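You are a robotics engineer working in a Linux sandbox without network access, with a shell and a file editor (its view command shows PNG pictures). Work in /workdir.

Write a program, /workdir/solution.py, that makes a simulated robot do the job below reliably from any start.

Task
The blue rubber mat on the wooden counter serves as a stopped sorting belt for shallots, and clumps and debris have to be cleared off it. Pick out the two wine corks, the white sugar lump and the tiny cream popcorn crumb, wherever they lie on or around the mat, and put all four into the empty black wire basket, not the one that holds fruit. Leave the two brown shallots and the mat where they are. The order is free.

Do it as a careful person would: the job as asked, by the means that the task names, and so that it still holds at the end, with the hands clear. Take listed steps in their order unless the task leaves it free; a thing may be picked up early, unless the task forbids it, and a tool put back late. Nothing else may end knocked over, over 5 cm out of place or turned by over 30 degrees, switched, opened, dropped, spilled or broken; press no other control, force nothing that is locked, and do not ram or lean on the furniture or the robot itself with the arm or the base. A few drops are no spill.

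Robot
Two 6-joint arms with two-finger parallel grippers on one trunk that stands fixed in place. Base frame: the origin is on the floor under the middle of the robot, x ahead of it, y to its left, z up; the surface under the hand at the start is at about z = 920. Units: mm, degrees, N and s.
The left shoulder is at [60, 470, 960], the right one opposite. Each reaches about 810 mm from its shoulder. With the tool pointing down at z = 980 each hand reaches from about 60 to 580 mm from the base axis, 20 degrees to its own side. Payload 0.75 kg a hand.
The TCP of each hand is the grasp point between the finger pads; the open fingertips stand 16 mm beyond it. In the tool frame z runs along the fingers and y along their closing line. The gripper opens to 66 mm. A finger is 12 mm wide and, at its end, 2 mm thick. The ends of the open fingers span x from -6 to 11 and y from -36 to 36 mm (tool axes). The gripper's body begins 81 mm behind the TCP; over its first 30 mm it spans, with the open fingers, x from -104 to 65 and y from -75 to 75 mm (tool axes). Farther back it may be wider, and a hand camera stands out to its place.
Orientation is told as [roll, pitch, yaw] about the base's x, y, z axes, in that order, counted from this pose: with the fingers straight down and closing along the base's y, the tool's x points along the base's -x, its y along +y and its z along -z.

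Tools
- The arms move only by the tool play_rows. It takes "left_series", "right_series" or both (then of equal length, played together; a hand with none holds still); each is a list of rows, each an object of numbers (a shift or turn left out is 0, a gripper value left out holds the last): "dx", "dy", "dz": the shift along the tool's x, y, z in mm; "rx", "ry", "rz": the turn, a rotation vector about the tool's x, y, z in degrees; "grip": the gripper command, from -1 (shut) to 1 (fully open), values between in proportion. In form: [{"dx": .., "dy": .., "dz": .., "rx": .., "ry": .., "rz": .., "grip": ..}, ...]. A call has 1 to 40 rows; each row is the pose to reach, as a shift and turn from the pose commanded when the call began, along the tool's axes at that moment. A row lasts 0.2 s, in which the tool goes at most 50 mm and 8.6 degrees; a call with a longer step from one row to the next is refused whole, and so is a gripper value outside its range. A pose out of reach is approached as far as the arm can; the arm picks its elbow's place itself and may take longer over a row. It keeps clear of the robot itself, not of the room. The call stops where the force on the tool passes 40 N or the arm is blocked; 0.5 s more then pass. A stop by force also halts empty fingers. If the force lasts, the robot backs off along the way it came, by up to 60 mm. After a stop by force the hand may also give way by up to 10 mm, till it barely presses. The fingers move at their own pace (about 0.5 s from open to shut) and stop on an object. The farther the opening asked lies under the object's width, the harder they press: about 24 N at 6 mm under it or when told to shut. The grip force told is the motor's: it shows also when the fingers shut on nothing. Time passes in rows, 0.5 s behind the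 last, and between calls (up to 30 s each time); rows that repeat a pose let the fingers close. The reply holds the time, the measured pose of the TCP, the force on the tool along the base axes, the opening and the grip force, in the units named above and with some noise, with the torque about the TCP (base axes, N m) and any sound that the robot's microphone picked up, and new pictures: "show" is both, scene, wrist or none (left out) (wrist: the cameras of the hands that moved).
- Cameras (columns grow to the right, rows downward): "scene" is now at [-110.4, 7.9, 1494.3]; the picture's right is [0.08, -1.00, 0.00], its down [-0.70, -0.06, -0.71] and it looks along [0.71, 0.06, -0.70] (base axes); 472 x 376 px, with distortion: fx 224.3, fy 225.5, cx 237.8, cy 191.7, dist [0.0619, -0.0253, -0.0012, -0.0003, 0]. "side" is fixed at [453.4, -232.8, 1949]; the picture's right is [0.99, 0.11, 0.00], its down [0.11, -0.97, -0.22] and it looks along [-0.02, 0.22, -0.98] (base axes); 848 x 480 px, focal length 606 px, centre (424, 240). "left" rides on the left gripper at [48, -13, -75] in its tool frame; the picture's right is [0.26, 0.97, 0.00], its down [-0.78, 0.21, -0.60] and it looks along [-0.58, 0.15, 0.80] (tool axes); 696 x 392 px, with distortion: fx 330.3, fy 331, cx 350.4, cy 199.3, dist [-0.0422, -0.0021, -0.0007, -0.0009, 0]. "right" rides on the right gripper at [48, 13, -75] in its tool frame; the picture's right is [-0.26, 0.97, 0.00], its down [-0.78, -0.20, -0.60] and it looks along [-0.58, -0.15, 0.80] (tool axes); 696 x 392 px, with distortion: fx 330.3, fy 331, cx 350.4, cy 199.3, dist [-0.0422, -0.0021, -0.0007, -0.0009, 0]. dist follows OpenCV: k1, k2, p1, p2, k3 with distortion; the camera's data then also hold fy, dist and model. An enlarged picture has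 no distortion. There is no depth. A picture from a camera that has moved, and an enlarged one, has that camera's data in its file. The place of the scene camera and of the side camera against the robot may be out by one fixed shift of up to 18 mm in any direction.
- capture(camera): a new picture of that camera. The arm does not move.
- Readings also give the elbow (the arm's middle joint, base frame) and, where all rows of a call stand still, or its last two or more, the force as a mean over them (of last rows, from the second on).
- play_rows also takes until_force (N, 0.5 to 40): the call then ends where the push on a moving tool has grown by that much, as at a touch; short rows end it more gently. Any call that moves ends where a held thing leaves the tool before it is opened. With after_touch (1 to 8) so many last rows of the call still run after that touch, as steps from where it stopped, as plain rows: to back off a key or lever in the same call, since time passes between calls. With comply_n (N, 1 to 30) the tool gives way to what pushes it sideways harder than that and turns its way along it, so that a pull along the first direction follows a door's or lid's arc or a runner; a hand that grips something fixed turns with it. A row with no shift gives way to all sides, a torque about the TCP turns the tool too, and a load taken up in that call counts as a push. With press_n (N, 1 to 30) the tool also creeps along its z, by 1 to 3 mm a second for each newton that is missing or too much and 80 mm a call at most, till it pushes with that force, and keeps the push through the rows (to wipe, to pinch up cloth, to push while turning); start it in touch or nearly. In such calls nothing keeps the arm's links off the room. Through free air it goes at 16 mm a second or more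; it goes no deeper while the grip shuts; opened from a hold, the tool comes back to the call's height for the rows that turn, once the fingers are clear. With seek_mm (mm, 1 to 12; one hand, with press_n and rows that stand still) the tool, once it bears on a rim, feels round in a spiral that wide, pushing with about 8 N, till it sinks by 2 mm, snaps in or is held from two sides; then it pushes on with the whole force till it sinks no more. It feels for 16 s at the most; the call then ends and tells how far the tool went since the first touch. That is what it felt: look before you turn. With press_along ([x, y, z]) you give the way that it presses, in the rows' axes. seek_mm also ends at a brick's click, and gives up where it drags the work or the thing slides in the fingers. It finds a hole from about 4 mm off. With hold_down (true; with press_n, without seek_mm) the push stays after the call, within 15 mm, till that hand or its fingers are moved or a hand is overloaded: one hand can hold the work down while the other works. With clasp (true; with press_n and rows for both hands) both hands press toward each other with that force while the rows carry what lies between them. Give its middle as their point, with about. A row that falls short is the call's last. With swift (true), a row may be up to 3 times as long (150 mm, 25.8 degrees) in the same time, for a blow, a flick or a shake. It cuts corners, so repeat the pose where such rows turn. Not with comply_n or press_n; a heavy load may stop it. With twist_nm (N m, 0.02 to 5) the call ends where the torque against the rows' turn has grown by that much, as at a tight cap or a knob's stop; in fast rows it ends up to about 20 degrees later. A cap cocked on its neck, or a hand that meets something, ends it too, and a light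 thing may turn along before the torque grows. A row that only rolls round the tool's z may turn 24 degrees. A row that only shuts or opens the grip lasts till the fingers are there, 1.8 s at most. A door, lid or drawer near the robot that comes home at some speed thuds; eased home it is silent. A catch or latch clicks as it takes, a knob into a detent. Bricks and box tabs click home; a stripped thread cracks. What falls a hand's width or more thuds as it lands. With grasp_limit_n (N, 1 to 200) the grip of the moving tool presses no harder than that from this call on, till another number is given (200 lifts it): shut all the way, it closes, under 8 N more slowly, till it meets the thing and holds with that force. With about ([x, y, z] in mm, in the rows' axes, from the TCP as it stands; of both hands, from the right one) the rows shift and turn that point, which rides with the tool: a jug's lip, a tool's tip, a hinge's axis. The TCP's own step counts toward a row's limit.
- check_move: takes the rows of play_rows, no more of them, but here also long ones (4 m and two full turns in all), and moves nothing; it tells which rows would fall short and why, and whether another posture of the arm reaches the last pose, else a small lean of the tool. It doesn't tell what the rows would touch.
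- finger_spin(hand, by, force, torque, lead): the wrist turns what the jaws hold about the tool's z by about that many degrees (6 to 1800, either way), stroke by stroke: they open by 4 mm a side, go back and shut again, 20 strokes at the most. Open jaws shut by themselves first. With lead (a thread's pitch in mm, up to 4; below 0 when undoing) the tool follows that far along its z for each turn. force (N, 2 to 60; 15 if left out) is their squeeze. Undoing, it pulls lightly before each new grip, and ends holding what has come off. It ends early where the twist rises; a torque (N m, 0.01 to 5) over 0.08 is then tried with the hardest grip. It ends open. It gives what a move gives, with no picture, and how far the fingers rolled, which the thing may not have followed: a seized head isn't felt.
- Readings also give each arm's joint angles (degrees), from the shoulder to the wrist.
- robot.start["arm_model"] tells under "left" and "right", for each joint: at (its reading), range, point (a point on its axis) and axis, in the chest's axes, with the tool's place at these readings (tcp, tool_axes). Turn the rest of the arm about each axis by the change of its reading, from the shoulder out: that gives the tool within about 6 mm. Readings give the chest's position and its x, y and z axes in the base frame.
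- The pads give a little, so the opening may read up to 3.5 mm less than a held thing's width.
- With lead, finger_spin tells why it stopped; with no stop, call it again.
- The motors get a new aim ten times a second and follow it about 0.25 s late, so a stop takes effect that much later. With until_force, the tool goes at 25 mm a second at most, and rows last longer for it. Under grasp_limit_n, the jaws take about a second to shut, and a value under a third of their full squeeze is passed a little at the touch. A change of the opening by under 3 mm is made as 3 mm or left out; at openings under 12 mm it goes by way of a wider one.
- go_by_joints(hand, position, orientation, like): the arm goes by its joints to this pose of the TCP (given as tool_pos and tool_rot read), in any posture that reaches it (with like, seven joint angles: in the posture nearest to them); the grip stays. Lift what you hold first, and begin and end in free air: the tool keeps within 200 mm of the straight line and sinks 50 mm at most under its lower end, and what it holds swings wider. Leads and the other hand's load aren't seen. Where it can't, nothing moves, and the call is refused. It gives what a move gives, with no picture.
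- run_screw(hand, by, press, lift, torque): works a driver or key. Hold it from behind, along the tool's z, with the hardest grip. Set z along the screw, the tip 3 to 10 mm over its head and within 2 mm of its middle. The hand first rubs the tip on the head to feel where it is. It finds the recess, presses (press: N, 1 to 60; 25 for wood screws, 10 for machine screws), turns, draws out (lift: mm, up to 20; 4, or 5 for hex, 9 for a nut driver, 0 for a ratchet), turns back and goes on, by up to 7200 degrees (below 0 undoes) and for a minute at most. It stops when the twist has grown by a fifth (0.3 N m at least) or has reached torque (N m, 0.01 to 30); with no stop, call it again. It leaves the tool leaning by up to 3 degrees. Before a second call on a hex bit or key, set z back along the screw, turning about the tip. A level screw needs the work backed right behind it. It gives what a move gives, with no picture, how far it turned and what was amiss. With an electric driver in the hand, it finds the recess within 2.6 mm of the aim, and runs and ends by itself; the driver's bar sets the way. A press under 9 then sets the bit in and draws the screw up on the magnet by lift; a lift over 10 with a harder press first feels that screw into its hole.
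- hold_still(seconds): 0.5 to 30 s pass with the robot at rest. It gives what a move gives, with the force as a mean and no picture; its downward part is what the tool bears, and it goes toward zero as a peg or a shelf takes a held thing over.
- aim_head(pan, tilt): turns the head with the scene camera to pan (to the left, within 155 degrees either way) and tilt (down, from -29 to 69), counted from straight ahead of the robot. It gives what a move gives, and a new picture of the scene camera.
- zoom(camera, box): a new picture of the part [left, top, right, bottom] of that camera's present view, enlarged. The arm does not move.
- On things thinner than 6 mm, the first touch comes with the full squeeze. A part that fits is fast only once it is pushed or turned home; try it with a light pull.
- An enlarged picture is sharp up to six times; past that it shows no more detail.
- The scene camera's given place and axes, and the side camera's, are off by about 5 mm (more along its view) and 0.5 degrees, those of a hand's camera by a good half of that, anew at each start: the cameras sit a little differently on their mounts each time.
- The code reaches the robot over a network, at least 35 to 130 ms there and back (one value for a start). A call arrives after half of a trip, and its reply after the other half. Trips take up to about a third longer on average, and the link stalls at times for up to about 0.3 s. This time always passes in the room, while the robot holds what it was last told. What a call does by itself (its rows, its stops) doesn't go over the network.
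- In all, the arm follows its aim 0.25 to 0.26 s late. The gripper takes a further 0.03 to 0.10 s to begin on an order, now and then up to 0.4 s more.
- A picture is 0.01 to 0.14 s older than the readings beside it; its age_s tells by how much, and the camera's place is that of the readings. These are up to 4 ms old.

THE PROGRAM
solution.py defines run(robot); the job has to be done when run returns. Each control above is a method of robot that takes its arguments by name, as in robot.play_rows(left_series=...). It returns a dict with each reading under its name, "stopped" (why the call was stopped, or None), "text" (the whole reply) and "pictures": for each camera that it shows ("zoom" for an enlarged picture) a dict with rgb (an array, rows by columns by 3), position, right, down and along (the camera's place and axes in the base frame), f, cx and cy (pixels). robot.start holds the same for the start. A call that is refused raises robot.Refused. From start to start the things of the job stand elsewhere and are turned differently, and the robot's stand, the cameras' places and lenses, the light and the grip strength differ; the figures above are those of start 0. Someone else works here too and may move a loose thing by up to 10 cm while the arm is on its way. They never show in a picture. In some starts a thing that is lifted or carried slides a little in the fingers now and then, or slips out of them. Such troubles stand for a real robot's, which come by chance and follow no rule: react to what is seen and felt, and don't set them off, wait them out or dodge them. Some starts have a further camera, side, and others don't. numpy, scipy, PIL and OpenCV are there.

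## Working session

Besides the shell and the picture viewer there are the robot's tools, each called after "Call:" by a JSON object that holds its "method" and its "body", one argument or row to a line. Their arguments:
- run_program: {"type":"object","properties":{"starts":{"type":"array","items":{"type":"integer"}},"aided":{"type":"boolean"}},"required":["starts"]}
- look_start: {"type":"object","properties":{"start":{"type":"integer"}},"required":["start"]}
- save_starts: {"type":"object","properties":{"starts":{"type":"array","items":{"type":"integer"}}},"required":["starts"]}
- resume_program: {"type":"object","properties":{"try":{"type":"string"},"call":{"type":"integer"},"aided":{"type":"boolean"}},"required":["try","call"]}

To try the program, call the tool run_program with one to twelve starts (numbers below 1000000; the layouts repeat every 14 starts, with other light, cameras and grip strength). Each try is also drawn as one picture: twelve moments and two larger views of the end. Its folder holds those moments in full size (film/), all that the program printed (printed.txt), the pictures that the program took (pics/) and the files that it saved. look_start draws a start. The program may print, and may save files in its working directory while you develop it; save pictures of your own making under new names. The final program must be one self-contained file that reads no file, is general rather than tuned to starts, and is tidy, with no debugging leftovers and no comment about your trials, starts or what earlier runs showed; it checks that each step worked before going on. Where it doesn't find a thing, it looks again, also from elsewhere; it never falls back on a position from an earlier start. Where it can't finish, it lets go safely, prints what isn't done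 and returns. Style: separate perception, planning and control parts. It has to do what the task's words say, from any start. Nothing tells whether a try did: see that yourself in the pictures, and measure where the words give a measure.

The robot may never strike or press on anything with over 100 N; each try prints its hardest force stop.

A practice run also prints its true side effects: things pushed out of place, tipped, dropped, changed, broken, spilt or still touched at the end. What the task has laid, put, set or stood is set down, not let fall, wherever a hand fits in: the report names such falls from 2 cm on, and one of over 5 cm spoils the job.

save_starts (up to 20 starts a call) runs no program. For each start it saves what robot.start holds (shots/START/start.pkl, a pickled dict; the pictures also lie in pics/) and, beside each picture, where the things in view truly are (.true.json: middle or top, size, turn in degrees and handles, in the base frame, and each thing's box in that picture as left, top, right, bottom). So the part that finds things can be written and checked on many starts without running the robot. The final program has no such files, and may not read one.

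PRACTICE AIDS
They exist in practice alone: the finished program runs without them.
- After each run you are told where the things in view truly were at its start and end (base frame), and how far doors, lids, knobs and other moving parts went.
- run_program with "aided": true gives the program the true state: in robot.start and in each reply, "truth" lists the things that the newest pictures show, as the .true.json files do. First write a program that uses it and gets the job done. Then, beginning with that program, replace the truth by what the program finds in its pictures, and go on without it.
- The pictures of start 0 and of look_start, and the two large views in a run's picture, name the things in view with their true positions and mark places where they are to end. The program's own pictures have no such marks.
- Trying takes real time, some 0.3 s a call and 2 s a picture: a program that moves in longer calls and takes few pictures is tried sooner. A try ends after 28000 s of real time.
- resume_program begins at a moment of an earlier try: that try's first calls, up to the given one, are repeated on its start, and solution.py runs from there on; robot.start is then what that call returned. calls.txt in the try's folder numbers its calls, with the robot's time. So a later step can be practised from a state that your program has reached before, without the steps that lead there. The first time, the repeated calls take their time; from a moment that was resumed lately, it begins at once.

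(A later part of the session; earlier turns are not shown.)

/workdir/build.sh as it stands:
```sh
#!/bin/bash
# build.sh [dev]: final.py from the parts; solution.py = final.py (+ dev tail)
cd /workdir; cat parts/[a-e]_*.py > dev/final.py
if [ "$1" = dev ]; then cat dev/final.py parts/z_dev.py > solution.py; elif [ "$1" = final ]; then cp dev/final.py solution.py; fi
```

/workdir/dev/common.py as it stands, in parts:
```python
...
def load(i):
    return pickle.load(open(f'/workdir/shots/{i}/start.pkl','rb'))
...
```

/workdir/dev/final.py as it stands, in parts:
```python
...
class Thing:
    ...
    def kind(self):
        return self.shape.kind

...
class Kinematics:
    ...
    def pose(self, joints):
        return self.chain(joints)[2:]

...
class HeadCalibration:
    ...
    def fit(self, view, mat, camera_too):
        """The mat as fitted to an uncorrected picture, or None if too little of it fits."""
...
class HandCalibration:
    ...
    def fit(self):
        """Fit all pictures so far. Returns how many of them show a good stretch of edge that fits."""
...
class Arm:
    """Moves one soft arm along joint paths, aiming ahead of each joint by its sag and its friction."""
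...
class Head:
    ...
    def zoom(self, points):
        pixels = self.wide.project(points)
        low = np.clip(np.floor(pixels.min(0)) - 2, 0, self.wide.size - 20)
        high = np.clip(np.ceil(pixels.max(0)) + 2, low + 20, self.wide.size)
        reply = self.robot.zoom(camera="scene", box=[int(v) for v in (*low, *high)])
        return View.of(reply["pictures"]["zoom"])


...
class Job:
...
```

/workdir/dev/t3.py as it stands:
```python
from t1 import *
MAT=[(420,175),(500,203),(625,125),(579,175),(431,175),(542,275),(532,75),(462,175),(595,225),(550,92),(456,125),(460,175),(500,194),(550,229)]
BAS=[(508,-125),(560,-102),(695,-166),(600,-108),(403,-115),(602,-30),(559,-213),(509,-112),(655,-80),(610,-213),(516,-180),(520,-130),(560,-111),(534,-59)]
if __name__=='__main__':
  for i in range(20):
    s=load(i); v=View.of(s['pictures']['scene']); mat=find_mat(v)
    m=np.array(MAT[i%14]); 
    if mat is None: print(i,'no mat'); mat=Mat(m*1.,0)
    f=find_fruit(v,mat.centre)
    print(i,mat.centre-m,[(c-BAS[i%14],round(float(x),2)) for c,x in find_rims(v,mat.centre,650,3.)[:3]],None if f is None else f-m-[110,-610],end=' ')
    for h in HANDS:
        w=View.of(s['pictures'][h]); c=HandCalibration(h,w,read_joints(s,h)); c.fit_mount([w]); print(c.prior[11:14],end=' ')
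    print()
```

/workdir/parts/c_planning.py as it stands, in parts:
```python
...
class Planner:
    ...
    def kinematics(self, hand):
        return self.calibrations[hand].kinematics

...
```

```bash
cd /workdir; cat solution.py | head -80; ls runs; cat dev/common.py; cat dev/t5.py; ls runs/005*; tail -5 runs/005*/calls.txt
```

```text
import numpy as np, pickle
from scipy.spatial.transform import Rotation as Rot
R0=np.diag([-1.,1,-1])
def rot_of(rpy): return Rot.from_euler('xyz',rpy,degrees=True).as_matrix()@R0
def frame(yaw,lean=0,side=0,spin=0):
    return Rot.from_euler('ZYX',[yaw,-lean,side],degrees=True).as_matrix()@R0@Rot.from_euler('z',spin,degrees=True).as_matrix()
SH={'left':np.array([60,470,960.]),'right':np.array([60,-470,960.])}
def radial(hand,p): d=np.array(p)-SH[hand]; return np.degrees(np.arctan2(d[1],d[0]))
class X:
    def __init__(s,robot):
        s.r=robot; s.last=robot.start; s.log=[]; s.rec('start',robot.start)
    def rec(s,tag,r):
        d={k:v for k,v in r.items() if k!='pictures'}; d['tag']=tag
        d['pictures']={c:dict(p) for c,p in r.get('pictures',{}).items()}
        s.log.append(d)
        if 'left_tool_pos' in r: s.last=r
        return r
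    def pose(s,h): return np.array(s.last[h+'_tool_pos'],float),rot_of(s.last[h+'_tool_rot'])
    def rel(s,h,d,w,grip=None,step=35,tag='move',hold=0,**kw):
        n=int(max(1,np.ceil(np.linalg.norm(d)/step),np.ceil(np.linalg.norm(w)/7)))
        rows=[]
        for i in list(range(1,n+1))+[n]*hold:
            t=i/n; row=dict(zip(('dx','dy','dz','rx','ry','rz'),map(float,np.r_[np.array(d)*t,np.array(w)*t])))
            if grip is not None: row['grip']=grip
            rows.append(row)
        r=s.rec(tag,s.r.play_rows(**{h+'_series':rows},**kw))
        s.log[-1]['cmd']=(h,np.array(d),np.array(w))
        return r
    def goto(s,h,p,R,it=1,**kw):
        for _ in range(it):
            p0,Rm=s.pose(h)
            r=s.rel(h,Rm.T@(np.array(p)-p0),Rot.from_matrix(Rm.T@R).as_rotvec(degrees=True),**kw)
            p1,R1=s.pose(h)
            print(h,'t',r['time'],'err',np.round(p1-p,1),np.round(Rot.from_matrix(R1@R.T).as_rotvec(degrees=True),1),'F',r[h+'_force'],'q',r[h+'_joint angles'],r['stopped'])
        return r
    def cap(s,c,tag='cap'): return s.rec(tag,s.r.capture(camera=c))
    def zoom(s,c,box,tag='zoom'): return s.rec(tag,s.r.zoom(camera=c,box=[int(b) for b in box]))
    def save(s): pickle.dump(s.log,open('log.pkl','wb'))
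def proj(pic,P):
    d=np.atleast_2d(P)-pic['position']; z=d@pic['along']; x=d@pic['right']/z; y=d@pic['down']/z
    if 'dist' in pic:
        k1,k2,p1,p2,k3=pic['dist']; r2=x*x+y*y; k=1+k1*r2+k2*r2*r2+k3*r2**3
        x,y=x*k+2*p1*x*y+p2*(r2+2*x*x),y*k+p1*(r2+2*y*y)+2*p2*x*y
    return np.stack([pic['cx']+pic['f']*x,pic['cy']+pic.get('fy',pic['f'])*y],-1)
def box_at(pic,P,half):
    u,v=proj(pic,P)[0]; h,w=pic['rgb'].shape[:2]; d=np.linalg.norm(np.array(P)-pic['position']); a=half*pic['f']/d
    return [max(0,u-a),max(0,v-a),min(w,u+a),min(h,v+a)]
def run(robot):
    x=X(robot)
    x.goto('left',np.array([250,470,1160.]),frame(0))
    def series():
        x.cap('right','cal')
        for s in (0.5,0.5,2):
            x.rec('hold',robot.hold_still(seconds=s)); x.cap('right','cal')
    x.goto('right',np.array([260,-380,1130.]),frame(40,20))
    x.goto('right',np.array([270,-320,1150.]),frame(40,30))
    x.goto('right',np.array([450,-160,1150.]),frame(40,10)); series()
    x.goto('right',np.array([500,-130,1060.]),frame(40,20)); series()
    x.goto('right',np.array([300,-200,1150.]),frame(60,30))
    x.goto('right',np.array([260,-10,1150.]),frame(67,10)); series()
    x.goto('right',np.array([290,40,1060.]),frame(67,20)); series()
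    x.goto('right',np.array([260,0,1060.]),frame(67,0)); series()
    x.goto('right',np.array([240,-30,1060.]),frame(67,-8)); series()
    x.goto('right',np.array([260,0,1060.]),frame(67,4)); series()
    x.goto('right',np.array([290,40,1010.]),frame(67,20)); series()
    r=x.rec('j',robot.go_by_joints(hand='right',position=[300,-100,1120],orientation=[0,-20,50])); print(r['text'])
    r=x.rel('right',np.zeros(3),np.zeros(3),show='wrist'); print(r['text'])
    x.save()
002_start0
003_start0
004_start0
004_start9
005_start0
import pickle, json, glob, numpy as np, cv2
def load(i):
    return pickle.load(open(f'/workdir/shots/{i}/start.pkl','rb'))
def truth(i):
    T=[]
    for f in sorted(glob.glob(f'/workdir/shots/{i}/pics/*.true.json')):
        for t in json.load(open(f))['things']:
            if not any(u['name']==t['name'] and u['centre']==t['centre'] for u in T): T.append(t)
    return T
def montage(ims,cols,path,labels=None):
    h=max(i.shape[0] for i in ims); w=max(i.shape[1] for i in ims)
    rows=(len(ims)+cols-1)//cols
    M=np.zeros((rows*h,cols*w,3),np.uint8)
    for k,im in enumerate(ims):
        r,c=divmod(k,cols); M[r*h:r*h+im.shape[0],c*w:c*w+im.shape[1]]=im
        if labels is not None: cv2.putText(M,str(labels[k]),(c*w+5,r*h+20),0,0.7,(255,255,0),2)
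    cv2.imwrite(path,M[...,::-1])
import time,sys
from final import *
from common import load,truth
from t3 import MAT,BAS
np.set_printoptions(precision=0,suppress=True,linewidth=200)
SH={'wine cork':SHAPES[0],'sugar lump':SHAPES[2],'popcorn crumb':SHAPES[5]}
EX={9:(562,57),6:(410,30),10:(400,80)}
def mk(i):
    s=load(i); m=np.array(MAT[i%14],float); w=World(Mat(m,0.),np.array(BAS[i%14],float),m+[110,-610])
    w.loose=[Thing(SH[t['name']],np.array([*t['centre'][:2],923.]),t['yaw']+90,.9) for t in truth(i) if t['name'] in SH]
    if i%14 in EX: w.loose.append(Thing(SHAPES[5],np.array([*EX[i%14],923.]),0,.9))
    w.loose+=[Thing(SHAPES[6],np.array([*m+o,923.]),90,.9) for o in ([-79,102],[124,106])]
    cal={h:HandCalibration(h,View.of(s['pictures'][h]),read_joints(s,h)) for h in HANDS}
    return w,Planner(w,cal)
def d(r): return f"{r.hand[0]} yaw{r.load.yaw-bearing(r.hand,r.load.thing.foot):4.0f} lean{r.load.lean:3.0f} bend{r.path[:,2].min()-11.3:3.0f} c{r.cost:5.1f}"
if __name__=='__main__':
 for i in map(int,sys.argv[1:]):
  w,P=mk(i); print('== layout',i)
  while w.debris:
    t=time.time(); o=P.next_transfer(w.debris,lambda t:())
    if not o: print('STUCK',[(t.kind,t.foot) for t in w.debris]); break
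    r,taker=o.pick,o.taker; w.loose.remove(r.load.thing)
    p=P.put_on_mat(r.hand,r.load,taker) if taker else P.put_in_basket(r.hand,r.load)
    rt=P.route(r.hand,r.standoff,p.standoff,20,r.load)
    g1=P.clearance(r.hand,r.path,r.opening,landing=True).min(); g2=P.clearance(r.hand,p.path,p.opening,r.load,landing=True).min()
    (w.loose if taker else w.stored).append(p.load.thing)
    pp,R=P.kinematics(r.hand).pose(p.path[-1])
    print(r.load.thing.kind[:5],r.load.thing.foot[:2],d(r),'gap%3.0f'%g1,'->','mat' if taker else 'BAS',p.load.thing.foot[:2]-(w.mat.centre if taker else w.basket),d(p),'gap%3.0f'%g2,'spin %.0f low %.0f'%(np.degrees(np.arcsin(R[2,1])),(pp+r.load.in_tool_frame(r.load.thing.points)@R.T)[:,2].min()-p.load.thing.foot[2]),P.kinematics(r.hand).pose(rt)[0][:,2],'%.1fs'%(time.time()-t))
calls.txt
film
film.png
log.pkl
pics
printed.txt
solution.py
66 54.0 s capture
67 56.6 s hold_still
68 56.6 s capture
69 57.8 s go_by_joints
70 58.5 s play_rows
```

```bash
cd /workdir; cat > parts/z_dev.py <<'EOF'


# ---------------- development wrapper (not part of the final program) ----------------
import pickle, traceback, time, functools
np.set_printoptions(precision=1, suppress=True, linewidth=220)
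LOG, LINES = [], []
NOW = [0.0]


def note(*a):
    LINES.append(f"[{len(LOG):3d} {NOW[0]:6.1f}] " + " ".join(str(x) for x in a))


_print = print
def print(*a):
    note("PRINT", *a)
    _print(f"[{len(LOG)}]", *a)


class Recorder:
    def __init__(self, robot):
        self._r, self.start, self.Refused = robot, robot.start, robot.Refused
        self._keep("start", {}, robot.start)

    def _keep(self, name, kw, r):
        d = {k: v for k, v in r.items() if k != "pictures"}
        d["pictures"] = {c: dict(p) for c, p in r.get("pictures", {}).items()}
        d["call"], d["kw"] = name, kw
        NOW[0] = r.get("time", NOW[0])
        LOG.append(d)
        if r.get("stopped"):
            note("STOPPED", r["stopped"], r.get("left_force"), r.get("right_force"))
        for line in r.get("text", "").split("\n"):
            if "sound" in line.lower() or "heard" in line.lower():
                note("SOUND", line)

    def __getattr__(self, name):
        f = getattr(self._r, name)
        def call(**kw):
            r = f(**kw)
            self._keep(name, kw, r)
            return r
        return call


def tell(t):
    return f"{t.kind[:5]}{'' if t.shape.usual else '*'}({t.foot[0]:.0f},{t.foot[1]:.0f} y{t.yaw % 180:.0f} s{t.score:.2f})"


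def tell_reach(r):
    if r is None:
        return None
    return (f"{r.hand} {tell(r.load.thing)} yaw {r.load.yaw:.0f} lean {r.load.lean:.0f} open {r.opening:.0f} "
            f"bend {r.path[:, 2].min() - 11.3:.0f} cost {r.cost:.1f}")


def after(cls, name, say):
    f = getattr(cls, name)
    @functools.wraps(f)
    def g(self, *a, **k):
        r = f(self, *a, **k)
        s = say(self, r, *a, **k)
        if s is not None:
            note(name, s)
        return r
    setattr(cls, name, g)


def before(cls, name, say):
    f = getattr(cls, name)
    @functools.wraps(f)
    def g(self, *a, **k):
        note(">" + name, say(self, *a, **k))
        return f(self, *a, **k)
    setattr(cls, name, g)


def err(arm, goal):
    return arm.kinematics.pose(arm.joints)[0] - arm.kinematics.pose(goal)[0]


after(Job, "take_in", lambda s, r, *a, **k: " ".join(map(tell, r)))
after(Job, "survey", lambda s, r, *a, **k: "MAP " + " ".join(map(tell, s.world.loose)) + " | stored " + " ".join(map(tell, s.world.stored)))
after(Job, "find_work", lambda s, r: f"{s.world.mat} basket {s.world.basket} fruit {s.world.fruit} head {s.head_calibration.values}")
after(Job, "sight_basket", lambda s, r, *a: f"{r} {s.world.basket}" if r != 0 else None)
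after(Job, "calibrate", lambda s, r, h: f"{h} {s.calibrations[h].values} good {s.calibrations[h].fit()}/{len(s.calibrations[h].sightings)}")
before(Job, "pick", lambda s, r: tell_reach(r))
after(Planner, "next_transfer", lambda s, r, *a: r and f"taker {r.taker} cost {r.cost:.1f} diff {r.difficulty:.1f}")
after(Arm, "approach", lambda s, r, p: f"{s.hand} err {err(s, p[-1])} joints {s.joints - p[-1]} force {LOG[-1][s.hand + '_force']}")
after(Arm, "grip", lambda s, r, *a, **k: f"{s.hand} {a} width {s.opening} force {LOG[-1][s.hand + '_grasp_force']}")
after(Arm, "follow", lambda s, r, p, *a, **k: f"{s.hand} to {s.kinematics.pose(np.atleast_2d(p)[-1])[0]} err {err(s, np.atleast_2d(p)[-1])} F {LOG[-1][s.hand + '_force']} w {s.opening}")
_approach = Arm.approach
JOB = []
def approach(self, path):
    job = JOB[0]
    f = __import__("sys")._getframe(1)
    r = f.f_locals.get("reach")
    if r is not None:
        note("REACH", tell_reach(r), "tcp", job.planner.kinematics(self.hand).pose(path[-1])[0])
    _approach(self, path)
    if DEV_PICTURES:
        job.head.zoom(job.planner.kinematics(self.hand).pose(path[-1])[0] + np.array([[-50, -50, -20], [50, 50, 60], [50, -50, 60], [-50, 50, -20]]))
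        self.robot.capture(camera=self.hand)
Arm.approach = approach
DEV_PICTURES = True


def run(robot):
    t0 = time.process_time()
    try:
        job = Job(Recorder(robot))
        JOB.append(job)
        job.run()
    except Exception:
        note(traceback.format_exc())
        _print(traceback.format_exc()[-900:])
    _print("cpu %.0f s, robot time %.0f s, calls %d" % (time.process_time() - t0, NOW[0], len(LOG)))
    open("log.txt", "w").write("\n".join(LINES) + "\n")
    pickle.dump(LOG, open("log.pkl", "wb"))
EOF
./build.sh dev; python3 -c "import solution"; df -h /workdir | tail -1
```

```text
/dev/vda        252G  1.8G   80G   3% /
```

Call:
{"method": "run_program", "body": {
  "starts": [0],
  "aided": true
}}

```text
start 0: the program ran to its end; ended at 380 s after 236 calls; force stops 0; side effects: none; picture: runs/006_start0/film.png
truly, at the start (base frame, mm): wine cork middle [330.0, 129.0, 944.0], turned -112.0 degrees; mesh basket middle [508.0, -125.0, 973.0], turned 87.0 degrees; wine cork middle [569.0, 147.0, 944.0], turned -166.0 degrees; popcorn crumb middle [367.0, 99.0, 928.0], turned 31.0 degrees; sugar lump middle [385.0, 190.0, 929.0], turned 48.0 degrees; apple middle [481.0, -426.0, 956.0], turned -95.0 degrees; shallot middle [341.0, 277.0, 937.0], turned -90.0 degrees; fruit basket middle [530.0, -435.0, 988.0], turned -90.0 degrees; apple middle [522.0, -491.0, 957.0], turned -87.0 degrees; apple middle [539.0, -384.0, 959.0], turned -72.0 degrees; drying mat middle [420.0, 175.0, 921.0], turned -90.0 degrees; orange middle [584.0, -443.0, 961.0], turned -91.0 degrees; shallot middle [544.0, 281.0, 936.0], turned -90.0 degrees
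truly, at the end (base frame, mm): wine cork middle [519.0, -87.0, 945.0], turned -119.0 degrees; mesh basket middle [510.0, -127.0, 973.0], turned 87.0 degrees; wine cork middle [530.0, -144.0, 945.0], turned 143.0 degrees; popcorn crumb middle [534.0, -110.0, 929.0], turned -26.0 degrees; sugar lump middle [496.0, -105.0, 930.0], turned 35.0 degrees; apple middle [481.0, -426.0, 956.0], turned -95.0 degrees; shallot middle [341.0, 277.0, 937.0], turned -90.0 degrees; fruit basket middle [530.0, -435.0, 988.0], turned -90.0 degrees; apple middle [522.0, -491.0, 957.0], turned -87.0 degrees; apple middle [539.0, -384.0, 959.0], turned -72.0 degrees; orange middle [584.0, -443.0, 961.0], turned -91.0 degrees; shallot middle [544.0, 281.0, 936.0], turned -90.0 degrees; drying mat middle [420.0, 175.0, 921.0], turned -90.0 degrees
truly, parts that move: peninsula cabinet top drawer slides from 0 (shut) to 434 (open) mm: 0 at the start, 0 to 0 on the way, 0 at the end
[237] missing Counter()
cpu 43 s, robot time 380 s, calls 237
```

View /workdir/runs/006_start0/film.png

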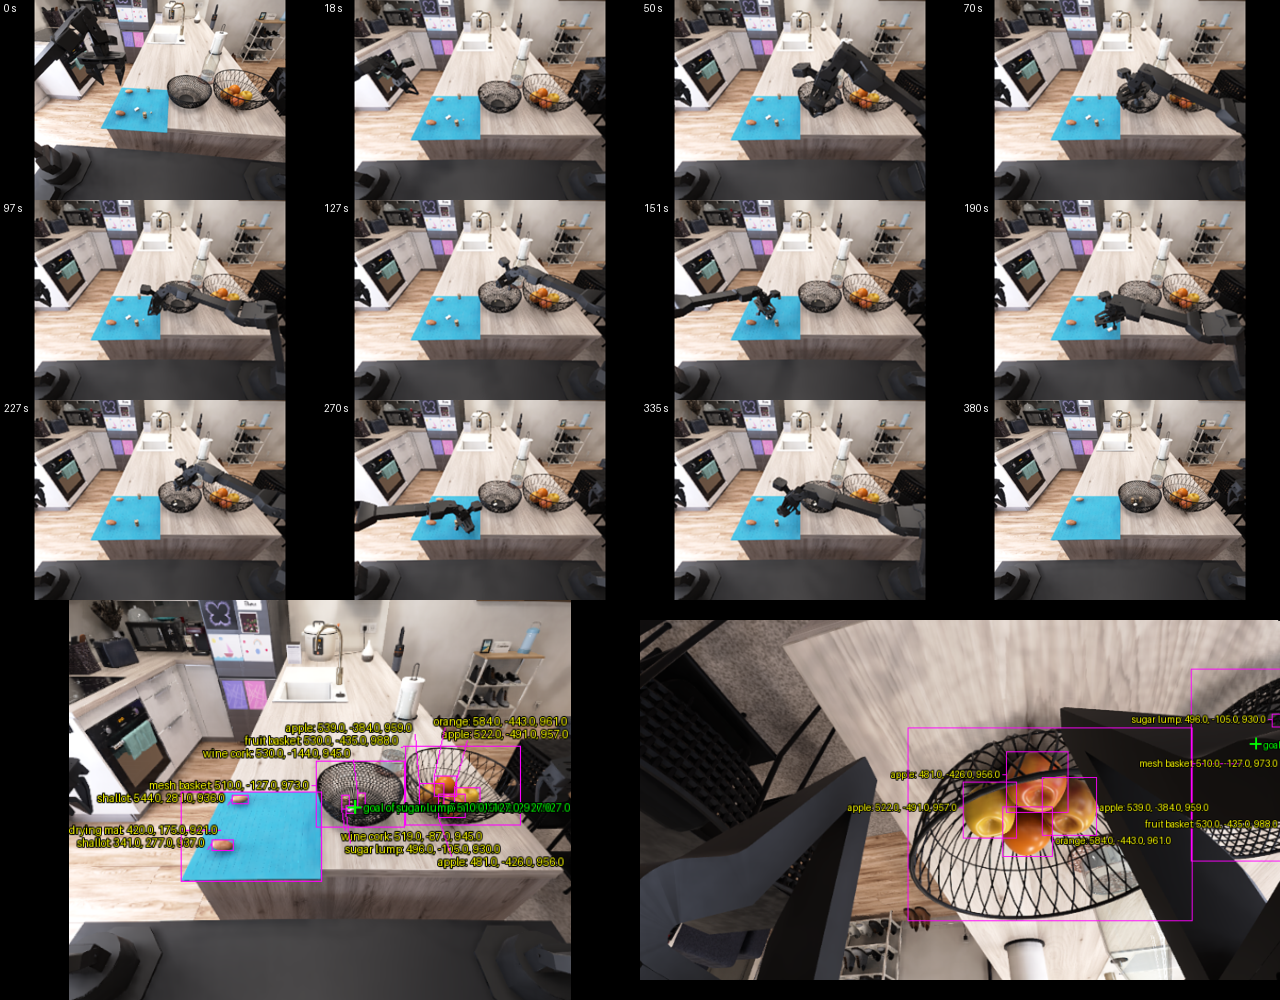

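```bash
cd /workdir; grep -v "follow" runs/006_start0/log.txt | cut -c1-220
```

```text
[  5    3.5] find_work Mat(centre=array([409.1, 182.8]), yaw=np.float64(0.1560442044763131)) basket [ 499.1 -117.2] fruit [ 515.5 -424. ] head [ 0.   0.1 -9.9 -0.2 -0.1  0. ]
[  7    3.5] take_in popco(357,106 y0 s0.82) cork(320,137 y0 s0.93) cork(560,155 y0 s0.75) sugar(376,198 y141 s0.91) shall(331,285 y81 s0.83) shall(533,289 y87 s0.89)
[  7    3.5] survey MAP popco(357,106 y0 s0.82) cork(320,137 y0 s0.93) cork(560,155 y0 s0.75) sugar(376,198 y141 s0.91) shall(331,285 y81 s0.83) shall(533,289 y87 s0.89) | stored 
[ 25   32.8] take_in popco(356,106 y0 s0.81) cork(320,136 y0 s0.94) cork(559,156 y0 s0.82) sugar(374,198 y135 s0.92) shall(330,286 y84 s0.93)
[ 25   32.8] take_in shall(330,286 y81 s0.85) shall(540,295 y141 s0.61)
[ 25   32.8] take_in popco(356,104 y0 s0.75) cork(559,154 y0 s0.82) shall(533,290 y96 s0.93)
[ 25   32.8] take_in cork(558,155 y0 s0.57) popco(387,193 y0 s0.67) shall(533,289 y99 s0.91)
[ 25   32.8] take_in popco(357,106 y0 s0.82) cork(320,137 y0 s0.95) sugar(376,199 y138 s0.91) shall(330,282 y75 s0.85)
[ 25   32.8] take_in sugar(375,198 y138 s0.93)
[ 25   32.8] calibrate left [  0.9  -0.3   0.9  -2.6  -1.5  -2.1 -12.9   9.4   4.   -0.2  -0.2  -0.1   2.2   6.8  -0.1   0.   -0. ] good 6/6
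[ 44   69.8] take_in popco(358,106 y0 s0.83) cork(320,138 y0 s0.89) sugar(376,200 y138 s0.85) shall(329,281 y93 s0.71) shall(534,290 y90 s0.89)
[ 44   69.8] take_in popco(357,107 y0 s0.88) cork(319,138 y0 s0.93) sugar(374,200 y141 s0.89) cork*(325,294 y84 s0.66) shall(532,289 y84 s0.89)
[ 44   69.8] take_in cork(319,138 y0 s0.85) sugar(375,200 y135 s0.91) shall(328,283 y90 s0.74) shall(535,294 y96 s0.78)
[ 44   69.8] take_in sugar(375,199 y138 s0.86) shall(330,283 y93 s0.73) shall(534,291 y87 s0.87)
[ 44   69.8] take_in cork(560,159 y0 s0.80) sugar(375,201 y138 s0.91) shall(331,281 y84 s0.69) shall(534,291 y87 s0.86)
[ 44   69.8] take_in popco(357,106 y0 s0.82) cork(320,137 y0 s0.92) cork(560,156 y0 s0.55) shall(533,291 y93 s0.77)
[ 44   69.8] calibrate right [  0.7   0.6  -0.9  -1.3  -1.8  -0.6 -18.7   5.5   0.9  -0.1  -0.2  -0.5  -1.5  -0.2   0.2  -0.1  -0.1] good 6/6
[ 47   84.7] take_in popco(357,106 y0 s0.83) cork(320,137 y0 s0.92) cork(560,155 y0 s0.72) sugar(376,198 y141 s0.91) shall(331,285 y81 s0.83) shall(533,289 y87 s0.89)
[ 47   84.7] survey MAP cork(560,159 y0 s0.80) popco(357,106 y0 s0.83) cork(320,137 y0 s0.92) sugar(376,198 y141 s0.91) shall(331,285 y81 s0.83) shall(533,289 y87 s0.89) | stored 
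[ 47   84.7] next_transfer taker None cost 1.5 diff 1.2
[ 47   84.7] >pick right popco(357,106 y0 s0.83) yaw 84 lean 33 open 34 bend 40 cost 1.2
[ 49   91.5] sight_basket None [ 499.1 -117.2]
[ 52   94.7] take_in popco(357,107 y0 s0.88) cork*(317,149 y99 s0.76) sugar(374,201 y138 s0.91)
[ 53   97.0] REACH right popco(357,107 y0 s0.88) yaw 84 lean 33 open 33 bend 40 cost 1.2 tcp [356.6 105.6 942. ]
[ 56  102.2] approach right err [-0.2 -0.2  0.6] joints [ 0.  -0.1  0.  -0.   0.1  0.4] force [17.1, 26.3, 1.2]
[ 59  104.8] grip right (0, 5) width 14.5 force 3.7
[ 62  110.7] REACH right popco(522,-100 y136 s0.88) yaw 39 lean 31 open 28 bend 61 cost 0.3 tcp [ 521.3 -101.   943. ]
[ 68  121.3] approach right err [0.4 0.3 1.6] joints [-0.1 -0.  -0.2  0.4  0.1 -0.1] force [-4.9, -3.5, 3.8]
[ 71  122.8] grip right (27.5,) width 27.1 force 0.1
[ 78  134.9] take_in cork(320,137 y0 s0.92) cork(560,155 y0 s0.75) sugar(376,198 y141 s0.91) shall(331,285 y81 s0.83) shall(533,289 y87 s0.89)
[ 78  134.9] survey MAP cork(560,159 y0 s0.80) cork(320,137 y0 s0.92) sugar(376,198 y141 s0.91) shall(331,285 y81 s0.83) shall(533,289 y87 s0.89) | stored popco(522,-100 y136 s0.88)
[ 78  134.9] next_transfer taker right cost 5.9 diff 0.3
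[ 78  134.9] >pick left sugar(376,198 y141 s0.91) yaw -39 lean 7 open 44 bend 76 cost 0.0
[ 83  143.5] take_in cork(319,136 y0 s0.90) sugar(374,198 y138 s0.94) shall(531,289 y84 s0.73)
[ 84  145.6] REACH left sugar(374,198 y138 s0.94) yaw -40 lean 7 open 45 bend 76 cost 0.1 tcp [375.9 196.3 940.6]
[ 90  154.3] approach left err [0.3 0.1 1.2] joints [-0.  -0.2 -0.   0.1 -0.  -0.4] force [-8.6, 9.6, 2.9]
[ 93  156.9] grip left (0, 12) width 17.4 force 11.2
[ 96  161.9] REACH left sugar(286,59 y119 s0.94) yaw -59 lean 7 open 30 bend 70 cost 0.1 tcp [286.8  56.7 941.6]
[103  171.7] approach left err [-0.  -0.2  1.4] joints [-0.  -0.1 -0.  -0.   0.  -0. ] force [-1.8, 4.6, 8.0]
[106  173.2] grip left (30.4,) width 30.1 force 0.0
[110  179.9] take_in sugar(288,60 y117 s0.92) cork(320,137 y0 s0.92) cork(560,155 y0 s0.74) shall(331,285 y81 s0.83) shall(533,289 y87 s0.89)
[110  179.9] survey MAP cork(560,159 y0 s0.80) sugar(288,60 y117 s0.92) cork(320,137 y0 s0.92) shall(331,285 y81 s0.83) shall(533,289 y87 s0.89) | stored popco(522,-100 y136 s0.88)
[110  179.9] next_transfer taker None cost 0.9 diff 0.3
[110  179.9] >pick right sugar(288,60 y117 s0.92) yaw 28 lean 19 open 53 bend 43 cost 0.3
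[115  190.0] take_in sugar(286,60 y120 s0.94) shall(533,292 y99 s0.70)
[116  192.2] REACH right sugar(286,60 y120 s0.94) yaw 29 lean 18 open 53 bend 43 cost 0.3 tcp [286.6  59.7 941.7]
[121  199.8] approach right err [ 0.2 -0.8  0.5] joints [-0.  -0.1  0.1 -0.1  0.1  0.1] force [-7.7, -19.4, -2.6]
[124  202.2] grip right (0, 12) width 26.4 force 11.4
[127  208.2] REACH right sugar(487,-96 y128 s0.94) yaw 37 lean 18 open 39 bend 54 cost 0.6 tcp [486.9 -96.4 942.9]
[135  221.1] approach right err [0.6 0.3 1.1] joints [-0.1  0.  -0.3  0.2  0.1  0. ] force [18.7, 16.6, 4.1]
[138  223.4] grip right (39.4,) width 39.4 force 0.1
[145  235.1] take_in cork(320,137 y0 s0.92) cork(560,155 y0 s0.70) shall(331,285 y81 s0.83) shall(533,289 y87 s0.89)
[145  235.1] survey MAP cork(560,159 y0 s0.80) cork(320,137 y0 s0.92) shall(331,285 y81 s0.83) shall(533,289 y87 s0.89) | stored popco(522,-100 y136 s0.88) sugar(487,-96 y128 s0.94)
[145  235.1] next_transfer taker right cost 5.5 diff 0.0
[145  235.1] >pick left cork(560,159 y0 s0.80) yaw -32 lean 21 open 48 bend 42 cost 0.0
[150  244.8] take_in cork(559,155 y0 s0.91)
[151  246.2] REACH left cork(559,155 y0 s0.91) yaw -31 lean 21 open 48 bend 41 cost 0.0 tcp [561.  153.5 950.1]
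[155  252.6] approach left err [ 0.2 -0.2 -0.1] joints [ 0.1  0.  -0.  -0.2 -0.   0.4] force [-2.4, 1.4, -7.9]
[158  255.0] grip left (0, 14) width 20.9 force 13.8
[161  260.4] REACH left cork(287,60 y151 s0.91) yaw -60 lean 21 open 34 bend 83 cost 0.1 tcp [287.9  57.7 951.2]
[166  268.2] approach left err [-0.6  0.5  0.1] joints [-0.1 -0.  -0.1  0.2  0.3 -0.4] force [-8.4, 13.7, -3.0]
[169  269.6] grip left (33.9,) width 33.9 force 0.1
[173  276.1] take_in cork(288,62 y0 s0.94) cork(320,137 y0 s0.93) shall(331,285 y81 s0.83) shall(533,289 y87 s0.89)
[173  276.1] survey MAP cork(288,62 y0 s0.94) cork(320,137 y0 s0.93) shall(331,285 y81 s0.83) shall(533,289 y87 s0.89) | stored popco(522,-100 y136 s0.88) sugar(487,-96 y128 s0.94)
[173  276.1] next_transfer taker None cost 0.5 diff 0.0
[173  276.1] >pick right cork(288,62 y0 s0.94) yaw 67 lean 16 open 48 bend 43 cost 0.0
[175  282.8] sight_basket None [ 499.1 -117.2]
[178  286.0] take_in cork(286,61 y0 s0.95) cork(319,138 y0 s0.94) shall(330,281 y93 s0.64) cork*(536,291 y93 s0.71)
[179  288.3] REACH right cork(286,61 y0 s0.95) yaw 67 lean 17 open 48 bend 44 cost 0.0 tcp [286.5  63.7 949.9]
[184  295.8] approach right err [ 0.  -0.4  0.2] joints [-0.  -0.  -0.  -0.1  0.1  0. ] force [1.2, 3.4, 6.2]
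[187  297.9] grip right (0, 14) width 20.9 force 13.8
[190  304.1] REACH right cork(520,-136 y157 s0.95) yaw 43 lean 16 open 34 bend 46 cost 0.5 tcp [ 522.  -134.3  950.9]
[196  314.7] approach right err [-1.4 -0.6  0.3] joints [ 0.  -0.2  0.2 -0.   0.2 -0.5] force [3.1, 2.7, 6.0]
[199  316.6] grip right (33.9,) width 33.9 force 0.1
[206  328.1] take_in cork(320,137 y0 s0.92) shall(331,285 y81 s0.83) shall(533,289 y90 s0.89)
[206  328.1] survey MAP cork(320,137 y0 s0.92) shall(331,285 y81 s0.83) shall(533,289 y90 s0.89) | stored popco(522,-100 y136 s0.88) sugar(487,-96 y128 s0.94) cork(520,-136 y157 s0.95)
[206  328.1] next_transfer taker None cost 4.4 diff 1.0
[206  328.1] >pick right cork(320,137 y0 s0.92) yaw 66 lean 35 open 48 bend 39 cost 1.0
[211  338.4] take_in cork(320,138 y0 s0.94) shall(536,300 y39 s0.67)
[212  340.5] REACH right cork(320,138 y0 s0.94) yaw 66 lean 35 open 47 bend 40 cost 1.0 tcp [320.5 140.  950.3]
[214  344.6] approach right err [-0.1  0.1  0.7] joints [ 0.   0.  -0.2 -0.   0.2 -0.1] force [-11.8, -23.7, -3.5]
[217  346.9] grip right (0, 14) width 20.5 force 13.5
[220  352.9] REACH right cork(511,-75 y172 s0.94) yaw 58 lean 28 open 34 bend 50 cost 3.4 tcp [512.8 -72.8 952.6]
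[227  364.9] approach right err [-0.1  0.1 -0.7] joints [ 0.   0.1 -0.   0.   0.   0.1] force [18.9, 13.3, -0.5]
[230  367.2] grip right (33.5,) width 33.2 force 0.0
[237  379.7] take_in shall(331,285 y81 s0.84) shall(533,289 y87 s0.89)
[237  379.7] survey MAP shall(331,285 y81 s0.84) shall(533,289 y87 s0.89) | stored popco(522,-100 y136 s0.88) sugar(487,-96 y128 s0.94) cork(520,-136 y157 s0.95) cork(511,-75 y172 s0.94)
[237  379.7] PRINT missing Counter()
```

Call:
{"method": "run_program", "body": {
  "starts": [2,8,5,9],
  "aided": true
}}

```text
start 2: the program ran to its end; ended at 721 s after 436 calls; force stops 4, the hardest at 40 N; side effects: none; picture: runs/007_start2/film.png
truly, at the start (base frame, mm): wine cork middle [462.0, 19.0, 944.0], turned -151.0 degrees; mesh basket middle [695.0, -166.0, 973.0], turned -93.0 degrees; wine cork middle [568.0, 128.0, 944.0], turned 25.0 degrees; popcorn crumb middle [463.0, 173.0, 928.0], turned 152.0 degrees; sugar lump middle [666.0, 183.0, 929.0], turned 115.0 degrees; shallot middle [546.0, 227.0, 937.0], turned -90.0 degrees; apple middle [686.0, -476.0, 956.0], turned -95.0 degrees
truly, at the end (base frame, mm): wine cork middle [721.0, -190.0, 945.0], turned 164.0 degrees; mesh basket middle [695.0, -166.0, 973.0], turned -93.0 degrees; wine cork middle [703.0, -121.0, 945.0], turned -6.0 degrees; popcorn crumb middle [718.0, -171.0, 929.0], turned 106.0 degrees; sugar lump middle [711.0, -143.0, 930.0], turned 114.0 degrees; shallot middle [547.0, 228.0, 937.0], turned -90.0 degrees
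truly, parts that move: peninsula cabinet top drawer slides from 0 (shut) to 434 (open) mm: 0 at the start, 0 to 0 on the way, 0 at the end
[61] the fingers shut to 0 mm on the popcorn crumb
[174] the right arm was stopped: stopped in row 3 (right hand): the force on the tool passed its limit at 40 N (the readings are from after the stop); the commanded pose is now the measured one
[218] the right arm was stopped: stopped in row 3 (right hand): the force on the tool passed its limit at 40 N (the readings are from after the stop); the commanded pose is now the measured one
[260] the right arm was stopped: stopped in row 3 (right hand): the force on the tool passed its limit at 40 N (the readings are from after the stop); the commanded pose is now the measured one
[298] the right arm was stopped: stopped in row 3 (right hand): the force on the tool passed its limit at 40 N (the readings are from after the stop); the commanded pose is now the measured one
[437] missing Counter()
cpu 72 s, robot time 721 s, calls 437

start 8: the program ran to its end; ended at 761 s after 451 calls; force stops 2, the hardest at 40 N; side effects: none; picture: runs/007_start8/film.png
truly, at the start (base frame, mm): wine cork middle [428.0, 76.0, 944.0], turned -148.0 degrees; mesh basket middle [655.0, -80.0, 973.0], turned -90.0 degrees; wine cork middle [600.0, 210.0, 944.0], turned 41.0 degrees; popcorn crumb middle [496.0, 248.0, 928.0], turned -78.0 degrees; sugar lump middle [678.0, 117.0, 929.0], turned 11.0 degrees; shallot middle [516.0, 327.0, 937.0], turned -90.0 degrees; apple middle [656.0, -376.0, 956.0], turned -95.0 degrees; apple middle [697.0, -441.0, 957.0], turned -87.0 degrees; fruit basket middle [705.0, -385.0, 988.0], turned -90.0 degrees
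truly, at the end (base frame, mm): wine cork middle [660.0, -96.0, 935.0], turned -128.0 degrees; mesh basket middle [655.0, -80.0, 973.0], turned -90.0 degrees; wine cork middle [630.0, -54.0, 935.0], turned 67.0 degrees; popcorn crumb middle [673.0, -73.0, 929.0], turned -45.0 degrees; sugar lump middle [698.0, -80.0, 930.0], turned 120.0 degrees; shallot middle [516.0, 327.0, 937.0], turned -90.0 degrees
truly, parts that move: peninsula cabinet top drawer slides from 0 (shut) to 434 (open) mm: 0 at the start, 0 to 0 on the way, 0 at the end
[100] the fingers shut to 18 mm on the popcorn crumb
[156] the fingers shut to 33 mm on the popcorn crumb
[283] the left arm was stopped: stopped in row 8 (left hand): the held thing left the tool; the commanded pose is now the measured one
[330] something holds the right hand back
[369] the right arm was stopped: stopped in row 3 (right hand): the force on the tool passed its limit at 40 N (the readings are from after the stop); the commanded pose is now the measured one
[402] something holds the right hand back
[449] the right arm was stopped: stopped in row 20 (right hand): the force on the tool passed its limit at 40 N (the readings are from after the stop); the commanded pose is now the measured one
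[452] missing Counter({'sugar lump': 1})
cpu 77 s, robot time 760 s, calls 452

start 5: the program ran to its end; ended at 375 s after 201 calls; force stops 0; side effects: none; picture: runs/007_start5/film.png
truly, at the start (base frame, mm): wine cork middle [485.0, 278.0, 944.0], turned -133.0 degrees; mesh basket middle [602.0, -30.0, 973.0], turned -90.0 degrees; wine cork middle [618.0, 129.0, 944.0], turned -7.0 degrees; popcorn crumb middle [573.0, 224.0, 928.0], turned -141.0 degrees; sugar lump middle [574.0, 134.0, 929.0], turned -104.0 degrees; shallot middle [463.0, 377.0, 937.0], turned -90.0 degrees; apple middle [603.0, -326.0, 956.0], turned -95.0 degrees; drying mat middle [542.0, 275.0, 921.0], turned -90.0 degrees; apple middle [644.0, -391.0, 957.0], turned -87.0 degrees; fruit basket middle [652.0, -335.0, 988.0], turned -90.0 degrees
truly, at the end (base frame, mm): wine cork middle [485.0, 278.0, 944.0], turned -134.0 degrees; mesh basket middle [602.0, -31.0, 973.0], turned -90.0 degrees; wine cork middle [618.0, 129.0, 944.0], turned -7.0 degrees; popcorn crumb middle [622.0, -33.0, 929.0], turned -157.0 degrees; sugar lump middle [574.0, 134.0, 929.0], turned -104.0 degrees; shallot middle [463.0, 377.0, 937.0], turned -90.0 degrees; drying mat middle [542.0, 275.0, 921.0], turned -90.0 degrees; apple middle [603.0, -326.0, 956.0], turned -95.0 degrees; apple middle [644.0, -391.0, 957.0], turned -87.0 degrees
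truly, parts that move: peninsula cabinet top drawer slides from 0 (shut) to 434 (open) mm: 0 at the start, 0 to 0 on the way, 0 at the end
[113] the sugar lump is not where it was
[121] the sugar lump is not where it was
[129] the sugar lump is not where it was
[137] the sugar lump is not where it was
[145] the sugar lump is not where it was
[153] the sugar lump is not where it was
[161] the sugar lump is not where it was
[169] the sugar lump is not where it was
[177] the sugar lump is not where it was
[185] the sugar lump is not where it was
[193] the sugar lump is not where it was
[201] the sugar lump is not where it was
[202] missing Counter({'cork': 2, 'sugar lump': 1})
cpu 69 s, robot time 375 s, calls 202

start 9: the program ran to its end; ended at 378 s after 224 calls; force stops 0; side effects: none; picture: runs/007_start9/film.png
truly, at the start (base frame, mm): wine cork middle [400.0, 52.0, 944.0], turned -90.0 degrees; mesh basket middle [610.0, -213.0, 973.0], turned -90.0 degrees; wine cork middle [496.0, 55.0, 944.0], turned -94.0 degrees; sugar lump middle [514.0, 107.0, 929.0], turned -16.0 degrees; apple middle [611.0, -509.0, 956.0], turned -95.0 degrees; shallot middle [471.0, 194.0, 937.0], turned -90.0 degrees; fruit basket middle [660.0, -518.0, 988.0], turned -90.0 degrees; apple middle [652.0, -574.0, 957.0], turned -87.0 degrees; apple middle [669.0, -467.0, 959.0], turned -72.0 degrees
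truly, at the end (base frame, mm): wine cork middle [537.0, -222.0, 945.0], turned -130.0 degrees; mesh basket middle [552.0, -244.0, 973.0], turned -91.0 degrees; wine cork middle [554.0, -273.0, 945.0], turned -152.0 degrees; popcorn crumb middle [559.0, -244.0, 929.0], turned 118.0 degrees; sugar lump middle [575.0, -230.0, 930.0], turned 26.0 degrees; apple middle [611.0, -509.0, 956.0], turned -95.0 degrees; shallot middle [471.0, 194.0, 937.0], turned -90.0 degrees; fruit basket middle [660.0, -518.0, 988.0], turned -90.0 degrees
[91] the right arm was stopped: stopped in row 8 (right hand): the held thing left the tool; the commanded pose is now the measured one
[225] missing Counter({'popcorn crumb': 1})
cpu 45 s, robot time 377 s, calls 225
```

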